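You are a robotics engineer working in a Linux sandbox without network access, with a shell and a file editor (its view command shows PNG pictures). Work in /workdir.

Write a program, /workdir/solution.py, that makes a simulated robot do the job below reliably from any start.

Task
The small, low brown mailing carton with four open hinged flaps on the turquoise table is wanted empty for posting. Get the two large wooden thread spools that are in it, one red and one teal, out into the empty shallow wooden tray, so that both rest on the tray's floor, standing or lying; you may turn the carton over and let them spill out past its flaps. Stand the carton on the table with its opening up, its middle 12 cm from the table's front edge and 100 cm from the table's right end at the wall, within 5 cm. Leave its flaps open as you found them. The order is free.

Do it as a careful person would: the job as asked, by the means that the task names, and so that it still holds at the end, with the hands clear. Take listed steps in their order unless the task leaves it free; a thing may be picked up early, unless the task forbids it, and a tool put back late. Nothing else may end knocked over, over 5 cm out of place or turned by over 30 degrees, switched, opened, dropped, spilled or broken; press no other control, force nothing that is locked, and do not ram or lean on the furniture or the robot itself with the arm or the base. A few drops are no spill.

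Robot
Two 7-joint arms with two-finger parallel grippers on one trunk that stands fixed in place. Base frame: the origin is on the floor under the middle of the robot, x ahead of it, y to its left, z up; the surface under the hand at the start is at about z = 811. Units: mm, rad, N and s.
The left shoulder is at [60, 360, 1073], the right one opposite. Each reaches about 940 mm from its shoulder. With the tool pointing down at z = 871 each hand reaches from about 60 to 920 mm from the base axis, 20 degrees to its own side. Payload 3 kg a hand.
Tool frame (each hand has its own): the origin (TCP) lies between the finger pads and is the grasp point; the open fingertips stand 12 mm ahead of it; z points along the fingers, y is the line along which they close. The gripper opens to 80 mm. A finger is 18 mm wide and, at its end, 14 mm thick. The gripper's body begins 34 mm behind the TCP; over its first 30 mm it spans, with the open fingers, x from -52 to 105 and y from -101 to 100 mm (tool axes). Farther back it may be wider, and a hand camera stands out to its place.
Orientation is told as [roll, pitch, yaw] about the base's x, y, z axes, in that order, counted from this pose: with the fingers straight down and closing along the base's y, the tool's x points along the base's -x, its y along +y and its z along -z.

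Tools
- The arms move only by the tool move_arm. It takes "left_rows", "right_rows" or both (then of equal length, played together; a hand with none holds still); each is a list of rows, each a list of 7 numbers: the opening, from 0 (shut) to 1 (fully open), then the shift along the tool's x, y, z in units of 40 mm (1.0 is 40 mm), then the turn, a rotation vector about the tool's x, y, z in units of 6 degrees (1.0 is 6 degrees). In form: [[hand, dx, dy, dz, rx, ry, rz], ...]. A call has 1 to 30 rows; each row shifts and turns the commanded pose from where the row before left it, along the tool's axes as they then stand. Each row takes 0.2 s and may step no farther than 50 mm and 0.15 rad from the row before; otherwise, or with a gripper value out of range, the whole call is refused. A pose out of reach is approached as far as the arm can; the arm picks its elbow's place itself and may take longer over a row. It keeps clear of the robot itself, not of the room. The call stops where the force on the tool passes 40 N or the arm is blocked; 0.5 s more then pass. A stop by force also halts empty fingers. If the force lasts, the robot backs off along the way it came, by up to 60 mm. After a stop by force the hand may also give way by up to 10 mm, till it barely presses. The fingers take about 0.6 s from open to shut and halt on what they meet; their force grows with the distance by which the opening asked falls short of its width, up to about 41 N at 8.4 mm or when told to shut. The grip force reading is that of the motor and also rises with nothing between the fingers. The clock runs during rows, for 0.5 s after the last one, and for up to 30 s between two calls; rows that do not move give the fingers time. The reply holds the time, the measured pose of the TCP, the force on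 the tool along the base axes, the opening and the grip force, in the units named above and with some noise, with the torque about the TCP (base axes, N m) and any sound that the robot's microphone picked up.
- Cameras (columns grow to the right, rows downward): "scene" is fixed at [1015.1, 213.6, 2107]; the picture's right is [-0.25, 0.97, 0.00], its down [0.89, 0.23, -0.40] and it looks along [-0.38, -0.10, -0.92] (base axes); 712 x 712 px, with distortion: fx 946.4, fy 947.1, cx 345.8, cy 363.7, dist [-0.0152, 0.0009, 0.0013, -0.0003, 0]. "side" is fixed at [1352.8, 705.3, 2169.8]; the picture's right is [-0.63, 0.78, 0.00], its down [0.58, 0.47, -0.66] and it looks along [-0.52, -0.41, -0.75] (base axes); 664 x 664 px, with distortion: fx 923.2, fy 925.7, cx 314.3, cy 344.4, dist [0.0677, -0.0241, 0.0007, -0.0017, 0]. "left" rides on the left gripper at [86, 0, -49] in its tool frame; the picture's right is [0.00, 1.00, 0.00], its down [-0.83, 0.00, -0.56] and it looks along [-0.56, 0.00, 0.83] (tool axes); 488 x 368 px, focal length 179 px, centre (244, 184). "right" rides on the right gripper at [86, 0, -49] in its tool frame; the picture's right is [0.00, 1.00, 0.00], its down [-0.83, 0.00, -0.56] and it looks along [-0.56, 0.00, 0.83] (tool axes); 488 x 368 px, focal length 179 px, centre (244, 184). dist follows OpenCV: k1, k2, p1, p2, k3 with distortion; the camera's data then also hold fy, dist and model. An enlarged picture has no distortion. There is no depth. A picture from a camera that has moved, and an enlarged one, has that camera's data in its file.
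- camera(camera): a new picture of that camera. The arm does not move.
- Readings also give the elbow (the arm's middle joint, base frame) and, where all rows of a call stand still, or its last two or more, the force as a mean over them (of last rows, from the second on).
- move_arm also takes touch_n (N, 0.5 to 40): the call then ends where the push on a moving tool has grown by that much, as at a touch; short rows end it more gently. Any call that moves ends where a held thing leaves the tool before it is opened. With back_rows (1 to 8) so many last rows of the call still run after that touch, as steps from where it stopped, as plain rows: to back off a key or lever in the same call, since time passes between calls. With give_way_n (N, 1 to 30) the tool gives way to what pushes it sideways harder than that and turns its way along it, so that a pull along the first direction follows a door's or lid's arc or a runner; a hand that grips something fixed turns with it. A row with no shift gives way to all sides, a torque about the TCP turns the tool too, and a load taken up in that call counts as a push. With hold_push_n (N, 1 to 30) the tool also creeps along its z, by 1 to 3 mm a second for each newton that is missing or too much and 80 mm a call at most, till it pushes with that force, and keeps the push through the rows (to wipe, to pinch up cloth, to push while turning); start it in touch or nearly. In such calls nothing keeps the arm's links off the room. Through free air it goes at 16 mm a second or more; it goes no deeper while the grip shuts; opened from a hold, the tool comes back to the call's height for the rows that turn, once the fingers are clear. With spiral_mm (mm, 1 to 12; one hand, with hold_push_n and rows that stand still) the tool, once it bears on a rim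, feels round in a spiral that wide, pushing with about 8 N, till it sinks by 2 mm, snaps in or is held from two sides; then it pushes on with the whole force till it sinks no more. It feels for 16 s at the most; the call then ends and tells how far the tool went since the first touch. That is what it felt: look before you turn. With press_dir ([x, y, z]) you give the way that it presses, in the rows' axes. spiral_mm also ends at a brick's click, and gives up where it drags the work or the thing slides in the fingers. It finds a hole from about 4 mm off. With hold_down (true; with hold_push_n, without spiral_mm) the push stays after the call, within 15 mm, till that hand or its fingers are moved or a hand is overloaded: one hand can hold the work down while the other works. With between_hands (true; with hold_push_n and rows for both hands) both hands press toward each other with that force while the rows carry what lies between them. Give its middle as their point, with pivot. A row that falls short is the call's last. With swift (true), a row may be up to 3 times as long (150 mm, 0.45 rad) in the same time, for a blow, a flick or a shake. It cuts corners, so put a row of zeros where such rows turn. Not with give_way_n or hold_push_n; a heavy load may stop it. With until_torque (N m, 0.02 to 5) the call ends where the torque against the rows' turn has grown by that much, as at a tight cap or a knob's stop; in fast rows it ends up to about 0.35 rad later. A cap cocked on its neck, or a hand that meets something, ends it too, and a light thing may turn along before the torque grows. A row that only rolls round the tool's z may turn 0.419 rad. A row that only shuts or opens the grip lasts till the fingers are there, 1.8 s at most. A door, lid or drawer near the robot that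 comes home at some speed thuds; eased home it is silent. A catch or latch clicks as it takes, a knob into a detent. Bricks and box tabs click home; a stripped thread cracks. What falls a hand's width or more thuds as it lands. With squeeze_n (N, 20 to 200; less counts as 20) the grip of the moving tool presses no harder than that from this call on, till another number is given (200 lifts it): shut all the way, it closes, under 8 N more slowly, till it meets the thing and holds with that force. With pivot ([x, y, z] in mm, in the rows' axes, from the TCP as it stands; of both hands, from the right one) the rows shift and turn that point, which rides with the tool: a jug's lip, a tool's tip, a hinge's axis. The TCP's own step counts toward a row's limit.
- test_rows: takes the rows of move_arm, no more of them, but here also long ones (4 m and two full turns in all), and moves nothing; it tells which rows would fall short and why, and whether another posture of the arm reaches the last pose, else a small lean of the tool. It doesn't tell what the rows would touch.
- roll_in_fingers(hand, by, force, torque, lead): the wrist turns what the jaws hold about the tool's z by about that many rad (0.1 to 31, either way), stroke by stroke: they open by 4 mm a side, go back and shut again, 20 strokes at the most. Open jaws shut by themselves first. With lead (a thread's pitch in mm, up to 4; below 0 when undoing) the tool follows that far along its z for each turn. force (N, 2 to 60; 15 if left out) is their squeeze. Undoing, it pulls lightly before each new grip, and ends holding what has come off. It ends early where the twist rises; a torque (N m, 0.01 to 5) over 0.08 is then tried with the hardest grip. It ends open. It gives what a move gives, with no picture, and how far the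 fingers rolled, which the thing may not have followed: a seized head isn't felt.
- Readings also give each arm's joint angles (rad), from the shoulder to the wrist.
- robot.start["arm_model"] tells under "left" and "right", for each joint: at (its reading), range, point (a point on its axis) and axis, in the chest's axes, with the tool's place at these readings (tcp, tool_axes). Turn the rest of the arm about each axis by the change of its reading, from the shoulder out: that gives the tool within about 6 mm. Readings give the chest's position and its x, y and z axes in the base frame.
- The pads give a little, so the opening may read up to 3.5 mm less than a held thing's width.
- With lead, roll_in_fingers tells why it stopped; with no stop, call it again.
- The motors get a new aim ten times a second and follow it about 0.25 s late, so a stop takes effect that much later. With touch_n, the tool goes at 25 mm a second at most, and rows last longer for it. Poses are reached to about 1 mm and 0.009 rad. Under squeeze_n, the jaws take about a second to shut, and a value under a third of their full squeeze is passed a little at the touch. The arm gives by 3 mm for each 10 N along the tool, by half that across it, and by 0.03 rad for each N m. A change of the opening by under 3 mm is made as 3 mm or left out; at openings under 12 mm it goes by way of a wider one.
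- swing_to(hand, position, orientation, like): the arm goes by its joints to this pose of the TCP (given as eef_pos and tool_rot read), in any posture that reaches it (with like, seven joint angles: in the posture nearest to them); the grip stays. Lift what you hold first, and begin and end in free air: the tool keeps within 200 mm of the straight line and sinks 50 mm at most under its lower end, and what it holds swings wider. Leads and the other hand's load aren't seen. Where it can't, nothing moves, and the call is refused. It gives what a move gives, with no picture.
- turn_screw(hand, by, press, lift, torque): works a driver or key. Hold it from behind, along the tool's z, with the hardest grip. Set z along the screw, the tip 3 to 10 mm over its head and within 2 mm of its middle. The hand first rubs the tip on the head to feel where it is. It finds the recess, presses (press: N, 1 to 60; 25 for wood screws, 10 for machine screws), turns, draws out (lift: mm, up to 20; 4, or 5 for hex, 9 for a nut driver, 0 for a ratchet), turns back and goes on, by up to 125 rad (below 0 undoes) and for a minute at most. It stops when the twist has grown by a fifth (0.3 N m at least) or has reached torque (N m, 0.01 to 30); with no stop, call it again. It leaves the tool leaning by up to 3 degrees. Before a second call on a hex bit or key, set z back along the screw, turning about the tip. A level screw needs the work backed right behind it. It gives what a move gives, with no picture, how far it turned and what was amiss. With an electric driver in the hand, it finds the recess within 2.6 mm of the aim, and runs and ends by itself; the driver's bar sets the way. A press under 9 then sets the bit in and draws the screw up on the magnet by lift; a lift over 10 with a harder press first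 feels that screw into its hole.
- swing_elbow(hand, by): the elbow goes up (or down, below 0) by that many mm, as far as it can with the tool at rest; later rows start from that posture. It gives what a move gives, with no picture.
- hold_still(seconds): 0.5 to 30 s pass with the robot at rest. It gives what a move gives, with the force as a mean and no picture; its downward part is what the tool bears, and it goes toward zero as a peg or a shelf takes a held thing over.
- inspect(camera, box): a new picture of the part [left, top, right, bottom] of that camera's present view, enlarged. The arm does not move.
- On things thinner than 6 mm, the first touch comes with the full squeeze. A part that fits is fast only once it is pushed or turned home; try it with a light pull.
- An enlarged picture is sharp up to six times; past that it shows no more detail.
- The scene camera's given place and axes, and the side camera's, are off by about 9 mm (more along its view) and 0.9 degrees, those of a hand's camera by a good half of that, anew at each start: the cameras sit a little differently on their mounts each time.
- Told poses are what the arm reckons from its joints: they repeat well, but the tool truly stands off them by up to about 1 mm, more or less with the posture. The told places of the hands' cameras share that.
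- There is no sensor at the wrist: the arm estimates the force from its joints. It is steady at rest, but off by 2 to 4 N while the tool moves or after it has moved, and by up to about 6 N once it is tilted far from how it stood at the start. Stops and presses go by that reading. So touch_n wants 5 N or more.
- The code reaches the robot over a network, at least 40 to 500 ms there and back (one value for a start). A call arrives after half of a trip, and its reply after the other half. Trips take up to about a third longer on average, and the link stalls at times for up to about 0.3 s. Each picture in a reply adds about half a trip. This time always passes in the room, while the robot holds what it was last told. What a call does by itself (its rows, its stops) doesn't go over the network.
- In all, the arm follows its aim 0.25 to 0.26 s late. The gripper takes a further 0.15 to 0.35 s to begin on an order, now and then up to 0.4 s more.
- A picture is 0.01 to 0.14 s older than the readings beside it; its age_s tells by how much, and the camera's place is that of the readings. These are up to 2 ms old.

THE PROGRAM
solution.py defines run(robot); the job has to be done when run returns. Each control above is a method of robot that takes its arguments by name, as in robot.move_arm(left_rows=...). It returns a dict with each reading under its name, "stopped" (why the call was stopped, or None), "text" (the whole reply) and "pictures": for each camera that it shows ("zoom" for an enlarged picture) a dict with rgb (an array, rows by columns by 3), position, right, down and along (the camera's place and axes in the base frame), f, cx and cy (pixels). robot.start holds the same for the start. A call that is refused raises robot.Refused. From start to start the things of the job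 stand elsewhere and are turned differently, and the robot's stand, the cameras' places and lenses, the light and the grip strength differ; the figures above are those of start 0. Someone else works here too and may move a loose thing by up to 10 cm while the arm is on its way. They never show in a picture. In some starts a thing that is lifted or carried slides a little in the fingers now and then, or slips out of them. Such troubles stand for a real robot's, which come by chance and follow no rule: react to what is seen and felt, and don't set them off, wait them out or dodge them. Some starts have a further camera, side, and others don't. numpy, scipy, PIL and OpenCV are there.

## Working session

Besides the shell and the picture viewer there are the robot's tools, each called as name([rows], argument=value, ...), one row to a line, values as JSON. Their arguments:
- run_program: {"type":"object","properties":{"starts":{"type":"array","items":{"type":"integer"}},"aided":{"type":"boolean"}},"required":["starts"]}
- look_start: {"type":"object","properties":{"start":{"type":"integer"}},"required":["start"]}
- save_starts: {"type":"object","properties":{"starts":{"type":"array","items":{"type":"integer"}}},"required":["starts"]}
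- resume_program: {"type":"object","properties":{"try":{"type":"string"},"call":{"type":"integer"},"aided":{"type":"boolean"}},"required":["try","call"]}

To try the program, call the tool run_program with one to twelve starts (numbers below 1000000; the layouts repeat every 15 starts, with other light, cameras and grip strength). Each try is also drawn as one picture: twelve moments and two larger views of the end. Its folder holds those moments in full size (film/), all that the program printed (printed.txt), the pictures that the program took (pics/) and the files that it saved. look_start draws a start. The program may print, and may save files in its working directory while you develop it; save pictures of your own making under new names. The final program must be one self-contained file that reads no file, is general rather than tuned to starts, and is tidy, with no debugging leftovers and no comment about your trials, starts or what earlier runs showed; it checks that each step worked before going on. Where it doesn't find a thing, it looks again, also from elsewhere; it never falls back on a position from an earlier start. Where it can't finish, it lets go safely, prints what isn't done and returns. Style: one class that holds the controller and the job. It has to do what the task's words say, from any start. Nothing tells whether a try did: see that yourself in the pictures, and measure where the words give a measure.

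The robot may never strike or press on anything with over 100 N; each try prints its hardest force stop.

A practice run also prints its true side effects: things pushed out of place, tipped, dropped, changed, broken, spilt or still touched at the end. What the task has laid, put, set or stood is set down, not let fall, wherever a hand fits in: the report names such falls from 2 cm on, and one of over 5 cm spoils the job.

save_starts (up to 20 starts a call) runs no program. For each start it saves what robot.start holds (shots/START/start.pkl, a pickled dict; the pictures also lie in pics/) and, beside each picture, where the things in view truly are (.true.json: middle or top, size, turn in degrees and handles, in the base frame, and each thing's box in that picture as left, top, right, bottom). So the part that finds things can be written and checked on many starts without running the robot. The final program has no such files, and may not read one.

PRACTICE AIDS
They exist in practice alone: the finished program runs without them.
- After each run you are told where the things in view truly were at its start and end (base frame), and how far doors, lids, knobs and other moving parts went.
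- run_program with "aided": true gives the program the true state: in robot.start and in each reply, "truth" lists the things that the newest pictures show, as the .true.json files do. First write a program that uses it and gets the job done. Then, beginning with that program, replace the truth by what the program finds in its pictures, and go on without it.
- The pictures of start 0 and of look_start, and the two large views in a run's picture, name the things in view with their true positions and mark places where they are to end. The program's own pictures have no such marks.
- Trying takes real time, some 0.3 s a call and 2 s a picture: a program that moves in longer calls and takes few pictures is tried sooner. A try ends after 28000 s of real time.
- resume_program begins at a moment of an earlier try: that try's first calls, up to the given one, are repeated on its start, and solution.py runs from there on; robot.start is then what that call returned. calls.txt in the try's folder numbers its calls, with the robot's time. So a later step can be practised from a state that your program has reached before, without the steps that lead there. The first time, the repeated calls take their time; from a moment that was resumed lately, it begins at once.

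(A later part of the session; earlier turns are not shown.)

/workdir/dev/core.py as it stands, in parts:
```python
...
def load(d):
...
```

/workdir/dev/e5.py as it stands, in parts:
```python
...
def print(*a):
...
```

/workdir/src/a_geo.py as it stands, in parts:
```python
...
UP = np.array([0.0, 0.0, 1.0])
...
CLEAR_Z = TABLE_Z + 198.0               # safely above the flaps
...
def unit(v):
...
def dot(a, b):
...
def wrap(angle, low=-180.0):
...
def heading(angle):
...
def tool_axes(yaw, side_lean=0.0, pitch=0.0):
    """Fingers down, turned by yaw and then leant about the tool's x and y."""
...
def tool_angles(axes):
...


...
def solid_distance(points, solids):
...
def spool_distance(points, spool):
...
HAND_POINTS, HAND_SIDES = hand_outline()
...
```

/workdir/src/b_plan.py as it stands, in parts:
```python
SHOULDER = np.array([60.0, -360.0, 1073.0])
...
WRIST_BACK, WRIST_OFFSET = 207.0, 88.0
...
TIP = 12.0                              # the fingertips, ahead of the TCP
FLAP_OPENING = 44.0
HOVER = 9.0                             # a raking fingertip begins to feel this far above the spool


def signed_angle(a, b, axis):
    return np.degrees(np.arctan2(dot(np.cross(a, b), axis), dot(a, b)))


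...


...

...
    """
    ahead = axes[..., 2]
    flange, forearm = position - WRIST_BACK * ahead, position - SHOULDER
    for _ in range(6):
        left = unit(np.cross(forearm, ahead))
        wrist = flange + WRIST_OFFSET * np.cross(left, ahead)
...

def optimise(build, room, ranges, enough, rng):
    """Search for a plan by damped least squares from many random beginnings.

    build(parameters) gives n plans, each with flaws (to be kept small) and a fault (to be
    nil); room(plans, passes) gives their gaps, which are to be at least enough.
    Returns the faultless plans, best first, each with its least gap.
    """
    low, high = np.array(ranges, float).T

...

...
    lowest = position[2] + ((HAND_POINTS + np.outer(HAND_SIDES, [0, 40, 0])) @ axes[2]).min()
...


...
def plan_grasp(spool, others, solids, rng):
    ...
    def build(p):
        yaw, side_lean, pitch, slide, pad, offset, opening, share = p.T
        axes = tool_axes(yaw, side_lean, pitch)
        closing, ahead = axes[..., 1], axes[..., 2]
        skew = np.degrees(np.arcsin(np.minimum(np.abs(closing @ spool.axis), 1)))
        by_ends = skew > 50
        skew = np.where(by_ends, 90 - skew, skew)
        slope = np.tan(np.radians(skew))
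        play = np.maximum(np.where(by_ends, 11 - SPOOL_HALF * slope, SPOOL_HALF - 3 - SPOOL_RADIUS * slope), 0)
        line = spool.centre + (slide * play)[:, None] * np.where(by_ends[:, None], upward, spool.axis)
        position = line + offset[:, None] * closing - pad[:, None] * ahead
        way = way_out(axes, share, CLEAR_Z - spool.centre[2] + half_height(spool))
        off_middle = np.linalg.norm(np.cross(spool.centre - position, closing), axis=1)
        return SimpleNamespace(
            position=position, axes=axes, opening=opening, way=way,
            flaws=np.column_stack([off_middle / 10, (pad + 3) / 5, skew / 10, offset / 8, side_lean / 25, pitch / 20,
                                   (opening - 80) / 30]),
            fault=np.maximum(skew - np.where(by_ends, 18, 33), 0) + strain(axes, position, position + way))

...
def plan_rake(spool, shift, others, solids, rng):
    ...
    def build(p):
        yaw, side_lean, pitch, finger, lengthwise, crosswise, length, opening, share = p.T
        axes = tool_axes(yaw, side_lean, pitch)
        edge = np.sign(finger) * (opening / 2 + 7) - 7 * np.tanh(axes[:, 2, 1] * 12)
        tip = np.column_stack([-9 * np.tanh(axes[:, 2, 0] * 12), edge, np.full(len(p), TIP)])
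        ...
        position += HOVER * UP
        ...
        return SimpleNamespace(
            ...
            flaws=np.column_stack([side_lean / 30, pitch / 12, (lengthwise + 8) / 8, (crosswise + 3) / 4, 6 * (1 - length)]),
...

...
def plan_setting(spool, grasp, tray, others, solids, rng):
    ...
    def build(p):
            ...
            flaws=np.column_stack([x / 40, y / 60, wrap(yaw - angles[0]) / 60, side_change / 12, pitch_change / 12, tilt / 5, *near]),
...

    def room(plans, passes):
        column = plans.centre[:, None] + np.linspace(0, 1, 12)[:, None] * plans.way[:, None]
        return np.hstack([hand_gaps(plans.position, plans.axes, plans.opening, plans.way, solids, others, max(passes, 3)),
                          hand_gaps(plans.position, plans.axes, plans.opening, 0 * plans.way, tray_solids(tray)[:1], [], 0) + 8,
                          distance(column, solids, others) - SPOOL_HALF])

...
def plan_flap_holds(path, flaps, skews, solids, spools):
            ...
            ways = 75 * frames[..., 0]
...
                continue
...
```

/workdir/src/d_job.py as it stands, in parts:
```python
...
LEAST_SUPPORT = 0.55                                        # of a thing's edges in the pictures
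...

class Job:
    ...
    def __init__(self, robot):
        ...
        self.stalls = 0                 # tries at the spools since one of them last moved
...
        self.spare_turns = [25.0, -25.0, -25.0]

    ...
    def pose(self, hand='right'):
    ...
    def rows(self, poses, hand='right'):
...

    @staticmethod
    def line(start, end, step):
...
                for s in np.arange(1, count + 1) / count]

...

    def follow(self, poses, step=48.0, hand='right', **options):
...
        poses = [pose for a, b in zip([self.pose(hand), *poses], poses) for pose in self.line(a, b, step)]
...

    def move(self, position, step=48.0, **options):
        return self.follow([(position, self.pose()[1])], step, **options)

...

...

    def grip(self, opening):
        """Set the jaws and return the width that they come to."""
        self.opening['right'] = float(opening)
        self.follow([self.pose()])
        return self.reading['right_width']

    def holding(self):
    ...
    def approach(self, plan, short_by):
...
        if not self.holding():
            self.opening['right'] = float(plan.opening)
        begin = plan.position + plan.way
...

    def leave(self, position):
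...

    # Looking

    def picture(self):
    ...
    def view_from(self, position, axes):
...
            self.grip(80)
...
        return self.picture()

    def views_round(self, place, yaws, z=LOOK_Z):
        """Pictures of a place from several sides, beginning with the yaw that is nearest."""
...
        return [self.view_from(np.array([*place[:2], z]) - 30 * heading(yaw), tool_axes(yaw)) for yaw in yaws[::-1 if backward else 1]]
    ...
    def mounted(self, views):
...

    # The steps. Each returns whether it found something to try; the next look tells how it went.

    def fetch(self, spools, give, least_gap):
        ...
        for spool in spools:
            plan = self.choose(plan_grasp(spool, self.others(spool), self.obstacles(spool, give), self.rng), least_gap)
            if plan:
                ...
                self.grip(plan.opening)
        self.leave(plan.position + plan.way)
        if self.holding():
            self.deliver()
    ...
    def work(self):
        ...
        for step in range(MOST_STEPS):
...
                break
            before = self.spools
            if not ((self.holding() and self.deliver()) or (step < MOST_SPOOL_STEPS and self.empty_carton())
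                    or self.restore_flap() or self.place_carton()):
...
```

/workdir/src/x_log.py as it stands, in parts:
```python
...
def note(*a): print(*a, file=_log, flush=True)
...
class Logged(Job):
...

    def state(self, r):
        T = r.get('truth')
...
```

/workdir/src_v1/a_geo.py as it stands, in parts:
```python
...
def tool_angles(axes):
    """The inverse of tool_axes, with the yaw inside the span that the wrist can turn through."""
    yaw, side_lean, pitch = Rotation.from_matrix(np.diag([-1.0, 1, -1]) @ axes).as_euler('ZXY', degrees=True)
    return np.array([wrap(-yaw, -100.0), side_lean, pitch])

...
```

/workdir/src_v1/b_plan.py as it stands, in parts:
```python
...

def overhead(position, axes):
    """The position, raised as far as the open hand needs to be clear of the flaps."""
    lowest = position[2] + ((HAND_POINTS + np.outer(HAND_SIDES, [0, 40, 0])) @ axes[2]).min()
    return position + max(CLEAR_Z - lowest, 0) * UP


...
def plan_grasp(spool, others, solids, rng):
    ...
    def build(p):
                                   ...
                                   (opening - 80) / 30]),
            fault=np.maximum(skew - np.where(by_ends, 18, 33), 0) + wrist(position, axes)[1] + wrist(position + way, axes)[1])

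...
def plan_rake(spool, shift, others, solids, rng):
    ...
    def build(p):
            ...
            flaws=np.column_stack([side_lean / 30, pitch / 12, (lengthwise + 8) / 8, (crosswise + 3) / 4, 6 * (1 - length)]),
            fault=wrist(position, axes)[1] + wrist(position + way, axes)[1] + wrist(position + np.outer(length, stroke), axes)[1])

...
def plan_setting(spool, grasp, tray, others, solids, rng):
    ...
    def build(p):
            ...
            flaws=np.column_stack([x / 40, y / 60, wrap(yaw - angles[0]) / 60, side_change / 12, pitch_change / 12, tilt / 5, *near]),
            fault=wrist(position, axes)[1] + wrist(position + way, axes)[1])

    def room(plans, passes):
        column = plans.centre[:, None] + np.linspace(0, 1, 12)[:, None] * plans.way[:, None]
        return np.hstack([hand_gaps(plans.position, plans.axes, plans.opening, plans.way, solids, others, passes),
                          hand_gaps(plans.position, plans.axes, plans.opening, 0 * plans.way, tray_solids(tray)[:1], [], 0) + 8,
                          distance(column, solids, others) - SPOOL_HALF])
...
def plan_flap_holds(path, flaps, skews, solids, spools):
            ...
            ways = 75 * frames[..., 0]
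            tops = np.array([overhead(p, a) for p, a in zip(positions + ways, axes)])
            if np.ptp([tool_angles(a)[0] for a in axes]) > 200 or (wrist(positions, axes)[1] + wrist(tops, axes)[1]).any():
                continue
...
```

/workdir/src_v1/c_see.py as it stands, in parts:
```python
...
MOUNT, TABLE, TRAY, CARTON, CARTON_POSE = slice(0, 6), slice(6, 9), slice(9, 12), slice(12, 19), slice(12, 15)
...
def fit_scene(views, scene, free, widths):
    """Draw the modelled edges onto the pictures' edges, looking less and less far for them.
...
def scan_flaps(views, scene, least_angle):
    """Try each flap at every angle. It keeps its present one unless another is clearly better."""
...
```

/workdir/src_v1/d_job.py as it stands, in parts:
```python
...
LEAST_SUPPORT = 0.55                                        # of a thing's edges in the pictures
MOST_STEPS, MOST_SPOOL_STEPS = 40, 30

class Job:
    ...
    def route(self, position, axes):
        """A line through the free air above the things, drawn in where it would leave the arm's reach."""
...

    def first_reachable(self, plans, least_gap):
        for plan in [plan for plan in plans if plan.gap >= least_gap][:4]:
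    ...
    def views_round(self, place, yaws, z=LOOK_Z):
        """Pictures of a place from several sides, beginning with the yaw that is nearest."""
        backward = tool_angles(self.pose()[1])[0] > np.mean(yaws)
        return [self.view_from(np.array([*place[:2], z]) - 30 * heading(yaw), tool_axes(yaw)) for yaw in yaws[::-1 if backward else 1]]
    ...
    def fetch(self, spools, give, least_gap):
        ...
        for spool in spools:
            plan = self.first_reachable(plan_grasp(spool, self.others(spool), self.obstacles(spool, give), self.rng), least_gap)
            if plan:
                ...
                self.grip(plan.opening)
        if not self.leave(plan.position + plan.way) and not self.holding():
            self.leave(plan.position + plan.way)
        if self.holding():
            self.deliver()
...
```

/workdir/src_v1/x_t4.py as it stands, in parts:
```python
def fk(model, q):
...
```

```bash
cd /workdir && cp src_v1/b_plan.py src/b_plan.py && python3 - <<'E'
def sub(path, old, new, count=1):
    s = open(path).read(); assert old in s, (path, old); open(path, 'w').write(s.replace(old, new, count))
s = open('src/b_plan.py').read()
b = s.index('def optimise')
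s = '''SHOULDER = np.array([60.0, -360.0, 1073.0])
UPPER_ARM, FOREARM = 326.6, 392.8       # between the joints' axes
UPPER_SKEW, FOREARM_SKEW = 14.6, 12.1   # of those lines against the links' own axes
WRIST_BACK, WRIST_OFFSET = 207.0, 88.0
WRIST_REACH = (330.0, 708.0)
WRIST_RANGE = ([-110.0, 22.0, -195.0], [110.0, 150.0, 105.0])
ARM_RADII = np.array([62.0, 62.0, 62.0, 45.0])
TIP = 12.0                              # the fingertips, ahead of the TCP
FLAP_OPENING = 44.0
HOVER = 9.0                             # a raking fingertip begins to feel this far above the spool


def signed_angle(a, b, axis):
    return np.degrees(np.arctan2(dot(np.cross(a, b), axis), dot(a, b)))


def corner(a, b, opposite):
    """A triangle's angle between its sides a and b."""
    return np.degrees(np.arccos(np.clip((a * a + b * b - opposite * opposite) / (2 * a * b), -1, 1)))


def arm_posture(position, axes):
    """The arm at each tool pose, with its elbow on top and so away from the door at its side.

    Gives its joint angles, the centres of balls that enclose the wrist and the forearm's end,
    how far it would have to stretch, and how far it is past any of its limits.
    """
    ahead = axes[..., 2]
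    flange, forearm = position - WRIST_BACK * ahead, position - SHOULDER
    for _ in range(6):
        left = unit(np.cross(forearm, ahead))
        wrist = flange + WRIST_OFFSET * np.cross(left, ahead)
        x, y, z = np.moveaxis(wrist - SHOULDER, -1, 0)
        reach, bearing, fall = np.hypot(np.hypot(x, y), z), np.degrees(np.arctan2(y, x)), np.degrees(np.arctan2(np.hypot(x, y), z))
        forearm_fall = fall + corner(FOREARM, reach, UPPER_ARM) + FOREARM_SKEW
        forearm = heading(bearing) * heading(forearm_fall)[..., 1:2] + UP * heading(forearm_fall)[..., :1]
    upper_fall = fall - corner(UPPER_ARM, reach, FOREARM) - UPPER_SKEW
    joints = np.stack([bearing, upper_fall, 0 * reach, forearm_fall - upper_fall,
                       signed_angle(heading(bearing + 90), left, forearm), signed_angle(forearm, ahead, left),
                       wrap(signed_angle(wrist - flange, axes[..., 0], ahead), -225.0)], -1)
    stretch = reach - np.clip(reach, *WRIST_REACH)
    return SimpleNamespace(
        joints=joints, stretch=stretch, strain=np.abs(stretch) + np.abs(joints[..., 4:] - np.clip(joints[..., 4:], *WRIST_RANGE)).sum(-1),
        balls=np.stack([wrist - 10 * left, wrist + 28 * left, wrist + 65 * left, wrist + 80 * left - 90 * forearm], -2))


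def strain(axes, *positions):
    return sum(arm_posture(position, axes).strain for position in positions)


def within_reach(position, axes, most_lean=0):
    """The pose, leant outward and then drawn in as far as the arm's length demands."""
    outward, lean = unit((position - SHOULDER) * [1, 1, 0]), 0
    while arm_posture(position, axes).stretch > 0:
        if lean < most_lean:
            axes, lean = Rotation.from_rotvec(2 * np.cross(outward, UP), degrees=True).as_matrix() @ axes, lean + 2
        else:
            position = position - 4 * outward
    return position, axes


def distance(points, solids, spools):
    return np.min([solid_distance(points, solids)] + [spool_distance(points, s) for s in spools], axis=0)


def hand_gaps(position, axes, opening, way, solids, spools, passes=1):
    """Distances from things of n hands with their wrists, as they stand and as they travel along their ways."""
    points = position[:, None] + HAND_POINTS @ axes.transpose(0, 2, 1)
    points += (HAND_SIDES * opening[:, None] / 2)[..., None] * axes[:, None, :, 1]
    points = np.concatenate([points, arm_posture(position, axes).balls], 1).astype(np.float32)
    radius = np.r_[np.zeros(len(HAND_POINTS)), ARM_RADII]
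    share = np.arange(points.shape[1]) * 0.618 % 1
    shares = [0 * share] + [((share + k) / passes) ** 2 for k in range(passes)]
    return np.hstack([distance(points + np.float32(s[:, None] * way[:, None]), solids, spools) - radius for s in shares])


''' + s[b:]
open('src/b_plan.py', 'w').write(s)
P = 'src/b_plan.py'
sub(P, "0) + wrist(position, axes)[1] + wrist(position + way, axes)[1])", "0) + strain(axes, position, position + way))")
sub(P, "fault=wrist(position, axes)[1] + wrist(position + way, axes)[1] + wrist(position + np.outer(length, stroke), axes)[1])", "fault=strain(axes, position, position + way, position + np.outer(length, stroke)))")
sub(P, "fault=wrist(position, axes)[1] + wrist(position + way, axes)[1])", "fault=strain(axes, position, position + way))")
sub(P, "plans.way, solids, others, passes),\n                          hand_gaps(plans.position, plans.axes, plans.opening, 0 *", "plans.way, solids, others, max(passes, 3)),\n                          hand_gaps(plans.position, plans.axes, plans.opening, 0 *")
sub(P, '''def overhead(position, axes):
    """The position, raised as far as the open hand needs to be clear of the flaps."""
    lowest = position[2] + ((HAND_POINTS + np.outer(HAND_SIDES, [0, 40, 0])) @ axes[2]).min()
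    return position + max(CLEAR_Z - lowest, 0) * UP
''', '''def overhead(position, axes, height):
    """The position, raised till the open hand is above that height."""
    lowest = position[2] + ((HAND_POINTS + np.outer(HAND_SIDES, [0, 40, 0])) @ axes[2]).min()
    return position + max(height - lowest, 0) * UP
''')
sub(P, "tops = np.array([overhead(p, a) for p, a in zip(positions + ways, axes)])", "tops = np.array([overhead(p, a, CLEAR_Z) for p, a in zip(positions + ways, axes)])")
sub(P, "if np.ptp([tool_angles(a)[0] for a in axes]) > 200 or (wrist(positions, axes)[1] + wrist(tops, axes)[1]).any():", "if strain(axes, positions, tops).any():")
sub('src/a_geo.py', '''    """The inverse of tool_axes, with the yaw inside the span that the wrist can turn through."""
    yaw, side_lean, pitch = Rotation.from_matrix(np.diag([-1.0, 1, -1]) @ axes).as_euler('ZXY', degrees=True)
    return np.array([wrap(-yaw, -100.0), side_lean, pitch])''', '''    """The inverse of tool_axes."""
    return Rotation.from_matrix(np.diag([-1.0, 1, -1]) @ axes).as_euler('ZXY', degrees=True) * [-1, 1, 1]''')

J = 'src/d_job.py'
s = open(J).read()
a, b = s.index('    @staticmethod\n    def line'), s.index('    # Looking')
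s = s[:a] + '''    @staticmethod
    def line(start, end, step):
        turn = Rotation.from_matrix(start[1].T @ end[1]).as_rotvec()
        count = int(np.ceil(max(np.linalg.norm(end[0] - start[0]) / step, np.linalg.norm(turn) / 0.14, 1)))
        return [(start[0] + (end[0] - start[0]) * s, start[1] @ Rotation.from_rotvec(s * turn).as_matrix())
                for s in np.arange(1, count + 1) / count]

    def arrived(self, reading, position, hand='right'):
        """Take in a move's reply, and tell whether it got there."""
        self.reading = reading
        stop = reading['stopped'] or ''
        self.knocks += 'blocked' in stop or 'limit' in stop
        return not stop and np.linalg.norm(self.pose(hand)[0] - position) < 8

    def follow(self, poses, step=48.0, hand='right', **options):
        """Go through the poses in straight lines. Returns whether the way was gone to its end."""
        poses = [pose for a, b in zip([self.pose(hand), *poses], poses) for pose in self.line(a, b, step)]
        return all(self.arrived(self.robot.move_arm(**{hand + '_rows': self.rows(part, hand)}, **options), part[-1][0], hand)
                   for part in (poses[i:i + 30] for i in range(0, len(poses), 30)))

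    def move(self, position, step=48.0, **options):
        return self.follow([(position, self.pose()[1])], step, **options)

    def aloft(self, position, axes):
        """A pose above the position from which the arm can swing freely with what it holds."""
        return within_reach(overhead(position, axes, CLEAR_Z + (65 if self.holding() else 35)), axes)

    def swing(self, position, axes):
        """Go from one pose aloft to another."""
        turn = Rotation.from_matrix(axes @ tool_axes(0.0).T).as_euler('xyz')
        joints = np.radians(arm_posture(position, axes).joints)
        reading = self.robot.swing_to(hand='right', position=position.tolist(), orientation=turn.tolist(), like=joints.tolist())
        return self.arrived(reading, position)

    def grip(self, opening):
        """Set the jaws and return the width that they come to."""
        self.opening['right'] = float(opening)
        self.follow([self.pose()])
        return self.reading['right_width']

    def holding(self):
        return self.opening['right'] == 0 and self.reading['right_width'] > 25

    def approach(self, plan, short_by):
        """Come from aloft along the plan's way, and stop so many mm before its end."""
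        if not self.holding():
            self.opening['right'] = float(plan.opening)
        begin = plan.position + plan.way
        way_in = overhead(begin, plan.axes, CLEAR_Z), begin, plan.position + short_by * unit(plan.way)
        return self.swing(*self.aloft(begin, plan.axes)) and self.follow([(position, plan.axes) for position in way_in], 25)

    def leave(self, position):
        """Go out by way of the position and on aloft, also after a stop."""
        axes = self.pose()[1]
        for _ in range(3):
            way = [position] * int(self.pose()[0][2] < position[2]) + [overhead(position, axes, CLEAR_Z), self.aloft(position, axes)[0]]
            if self.follow([(point, axes) for point in way], 25):
                break

''' + s[b:]
open(J, 'w').write(s)
sub(J, '''        if not self.holding():
            self.opening['right'] = 80.0
        poses = self.route(position, axes)
        self.follow(poses + poses[-1:])
        return self.picture()
''', '''        if not self.holding() and self.opening['right'] < 60:
            self.grip(80)
        self.swing(*within_reach(position, axes, 20))
        return self.picture()
''')
sub(J, "backward = tool_angles(self.pose()[1])[0] > np.mean(yaws)", "backward = wrap(tool_angles(self.pose()[1])[0] - np.mean(yaws)) > 0")
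sub(J, "        self.spare_turns =", "        self.knocks = 0                 # moves that were stopped by something in the way\n        self.spare_turns =")
s = open(J).read()
s = s.replace('self.first_reachable(', 'self.choose(')
open(J, 'w').write(s)
sub(J, '''    # The steps. Each''', '''    @staticmethod
    def choose(plans, least_gap):
        return next((plan for plan in plans if plan.gap >= least_gap), None)

    # The steps. Each''')
sub(J, '''        if not self.leave(plan.position + plan.way) and not self.holding():
            self.leave(plan.position + plan.way)
''', '''        self.leave(plan.position + plan.way)
''')
sub(J, "MOST_STEPS, MOST_SPOOL_STEPS = 40, 30", "MOST_STEPS, MOST_SPOOL_STEPS, MOST_KNOCKS = 40, 30, 4")
sub(J, "            before = self.spools\n", "            if self.knocks >= MOST_KNOCKS:\n                break\n            before = self.spools\n")

L = 'src/x_log.py'
s = open(L).read()
a, b = s.index('    def follow'), s.index('    def state')
s = s[:a] + '''    def arrived(self, reading, position, hand='right'):
        ok = super().arrived(reading, position, hand)
        p, R = self.pose(hand)
        r = self.reading
        q = np.degrees(r['right_joint angles']); e = np.array(r['right_elbow']) - SHOULDER
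        note('    go', hand[0], p, tool_angles(R).round(), 'err', p - position, 'w', r[hand + '_width'], 'F', r[hand + '_contact_force'], 't', r['clock'],
             'dq %.0f' % np.abs(q - arm_posture(*self.pose()).joints)[4:].max(), 'q3 %.0f ey %.0f' % (q[2], e[1]),
             (r['stopped'] or '')[:90], 'THUD' if 'thud' in r['text'] else '', 'SHORT' if not ok and not r['stopped'] else '')
        s = self.state(r)
        if s != self.seen and r.get('truth'): note('        truth', s); self.seen = s
        return ok

''' + s[b:]
s = s.replace('first_reachable', 'choose')
open(L, 'w').write(s)
E
cat > dev/t9.py <<'E'
exec(open('/workdir/dev/core.py').read())
exec(open('/workdir/src/x_t4.py').read().split('def run')[0])
M, data = pickle.load(open('/workdir/runs/018_start13/joints.pkl', 'rb'))
for tag, q, p, R in data[::5]:
    a = arm_posture(p, R); pts, ax = fk(M, np.radians(a.joints))
    print(a.joints, 'strain %.0f' % a.strain, pts[-1] - p, ax[6] - R[:, 2])
E
python3 dev/t9.py
```

```text
[ 16.6 -12.7   0.  123.3   0.   69.3  16.6] strain 0 [0.2 0.  0.2] [-0.  0. -0.]
[  39.1   20.6    0.    89.   -19.1   52.5 -123.1] strain 0 [0.2 0.1 0.1] [-0. -0. -0.]
[  39.    15.5    0.    99.   -19.1   33.6 -128.4] strain 0 [0.2 0.1 0.2] [ 0. -0.  0.]
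[  35.2   28.     0.    86.7   43.4   45.3 -214.2] strain 19 [0.2 0.1 0.2] [-0.  0.  0.]
[  35.7   29.8    0.    88.6   46.7   42.3 -218.1] strain 23 [0.2 0.2 0.2] [-0.  0.  0.]
[  25.7   -0.1    0.   129.9   49.    23.7 -209.2] strain 14 [0.5 1.2 1. ] [0. 0. 0.]
[   8.5   10.     0.   104.4    0.3   65.8 -141.6] strain 0 [ 0.2 -0.   0.1] [-0.  0.  0.]
[ 27.   24.8   0.   89.3 -26.7  81.5  34.8] strain 0 [0.2 0.  0.1] [-0. -0.  0.]
[ 20.1  11.3   0.  111.8  -5.8  46.   23.7] strain 0 [0.2 0.  0.1] [-0. -0. -0.]
```

```bash
cd /workdir && awk '/ACT set/{n++} n>=2' runs/017_start2/log.txt | head -24 | cut -c1-200; cat > dev/t5.py <<'E'
exec(open('/workdir/dev/core.py').read())
for d in ['017_start10', '017_start12', '017_start2']:
    S, V = load(d)
    n = S[-1]['look'][0]; scene = S[-1]['look'][1].copy(); print(d, scene[15:])
    scene[18] = 110
    views = V[n:]
    scene[CARTON] = scan_flaps([mounted(v, scene[MOUNT]) for v in views], scene, 10); print('  scan', scene[15:])
    print('  fit', fit_scene(views, scene, [TRAY, CARTON], [2, 2, 1.5, 1.5, 1.2, 1.2])[15:])
E
python3 dev/t5.py
```

```text
ACT set [ 665.4 -302.9  846.9] [-90.   -0.5  18.4] gap 13.2
    go r [ 663.  -368.  1045.3] [-89.9  -0.5  18.1] err [-0.8  0.6  0.4] w 37.1 F [1.3, 0.2, 0.8] t 172.3   
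        truth [[663, -370, 1044, -42, 4], [665, -219, 844, -90, 0], 'C', [640, 136, 859, -90, 0], 110, 'T', [665, -220]]
    go r [ 664.8 -333.8  941.9] [-89.8  -0.5  18.2] err [0.2 0.6 0.1] w 37.1 F [0.6, 0.0, 1.5] t 174.2   
        truth [[665, -335, 941, -42, 4], [665, -219, 844, -90, 0], 'C', [640, 136, 859, -90, 0], 110, 'T', [665, -220]]
  support 0.77 tray 1 shot 21
    go r [ 665.  -303.2  876.5] [-89.8  -0.5  18.2] err [-0.4 -0.3 -0.4] w 37.4 F [0.3, -2.5, 2.1] t 178.4   
        truth [[665, -306, 844, -45, 0], [665, -219, 844, -90, 0], 'C', [640, 136, 859, -90, 0], 110, 'T', [665, -220]]
    go r [ 665.1 -303.3  876.4] [-89.8  -0.5  18.2] err [-0.3 -0.4 43.5] w 36.0 F [0.1, -2.6, 2.4] t 179.8 stopped in row 1 (right hand): the force on the tool changed by as much as was asked; the   
    go r [ 665.2 -303.4  876.4] [-89.7  -0.4  18.2] err [-0.2 -0.5 43.5] w 36.0 F [0.1, -2.3, 2.1] t 181.1 stopped in row 1 (right hand): the force on the tool changed by as much as was asked; the   
        truth [[666, -306, 844, -45, 0], [665, -219, 844, -90, 0], 'C', [640, 136, 859, -90, 0], 110, 'T', [665, -220]]
    go r [ 663.2 -370.5 1074.1] [-90.   -0.5  18.7] err [-0.4 -1.4 -0.3] w 35.7 F [1.0, 0.7, -0.2] t 184.0   
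        truth [[663, -374, 1041, -49, 1], [665, -219, 844, -90, 0], 'C', [640, 136, 859, -90, 0], 110, 'T', [665, -220]]
    go r [ 635.5 -218.6 1080. ] [-0.4  0.1  0. ] err [ 0.5  0.3 -1. ] w 35.7 F [1.0, 0.3, 1.3] t 187.9   
        truth [[648, -219, 1050, 42, 18], [665, -219, 844, -90, 0], 'C', [640, 136, 859, -90, 0], 165, 110, 110, 'T', [665, -220]]
    go r [ 691.1 -233.8 1081. ] [150.3  -0.1   0. ] err [0.1 0.1 0. ] w 35.7 F [-1.0, -0.7, 0.6] t 193.4   
        truth [[680, -228, 1051, -168, 18], [665, -219, 844, -90, 0], 'C', [640, 136, 859, -90, 0], 110, 110, 'T', [665, -220]]
    go r [ 642.   129.3 1081.5] [205.    0.2  -0.3] err [-1.1  0.2  0.5] w 35.7 F [-0.3, -0.5, 0.2] t 197.0   
        truth [[631, 124, 1052, -113, 18], [665, -219, 844, -90, 0], 'C', [640, 136, 859, -90, 0], 165, 110, 110, 110, 'T', [665, -220]]
    go r [ 637.   106.1 1081.6] [85.5  0.1 -0.2] err [0.4 0.  0.6] w 35.7 F [0.1, 0.5, 1.3] t 201.8   
        truth [[639, 119, 1052, 128, 18], [665, -219, 844, -90, 0], 'C', [640, 136, 859, -90, 0], 165, 110, 110, 110, 'T', [665, -220]]
    go r [ 614.5  152.9 1081.2] [-35.3   0.4  -0.1] err [-0.2 -0.3  0.2] w 35.7 F [0.3, -0.8, -0.1] t 206.5   
        truth [[625, 145, 1051, 7, 18], [665, -219, 844, -90, 0], 'C', [640, 136, 859, -90, 0], 165, 110, 110, 110, 'T', [665, -220]]
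  support 0.88 tray 2 shot 26
017_start10 [164.8 110.1 110.9 117.4]
  scan [164.8 110.1 110.9 110. ]
  fit [164.8 110.1 110.9 117.4]
017_start12 [164.9 108.4 110.6 119.8]
  scan [164.9 108.4 110.6 110. ]
  fit [164.9 108.6 110.6 118.9]
017_start2 [164.3 108.5 112.3 115.9]
  scan [164.3 108.5 112.3 110. ]
  fit [164.3 108.5 112.3 116. ]
```

```bash
cd /workdir && ls src dev && wc -l src/* && cat dev/mk.sh
```

```text
dev:
cR.txt
cS.txt
core.py
cov.py
cov0.txt
cov1.txt
cov2.py
cov3.py
cover.py
e1.py
e2.py
e3.py
e4.py
e5.py
ev.py
events.py
fl.pkl
geo.py
lib.py
lib2.py
mk.sh
rep.py
see.py
sheet.py
t1.py
t2.py
t3.py
t5.py
t6.py
t7.py
t8.py
t9.py

src:
a_geo.py
b_plan.py
c_see.py
c_spool.py
d_job.py
e_run.py
x_aided.py
x_log.py
x_t1.py
x_t2.py
x_t3.py
x_t4.py
  194 src/a_geo.py
  271 src/b_plan.py
  187 src/c_see.py
  139 src/c_spool.py
  382 src/d_job.py
    2 src/e_run.py
   95 src/x_aided.py
   82 src/x_log.py
    6 src/x_t1.py
   39 src/x_t2.py
   51 src/x_t3.py
   32 src/x_t4.py
 1480 total
#!/bin/sh
cd /workdir/src
python3 - "$@" <<'P'
import sys
parts=['a_geo','b_plan','c_see','c_spool','d_job']+(sys.argv[1:] or ['e_run'])
open('/workdir/solution.py','w').write('\n\n\n'.join(open(p+'.py').read().strip('\n') for p in parts)+'\n')
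P
python3 -m py_compile /workdir/solution.py
```

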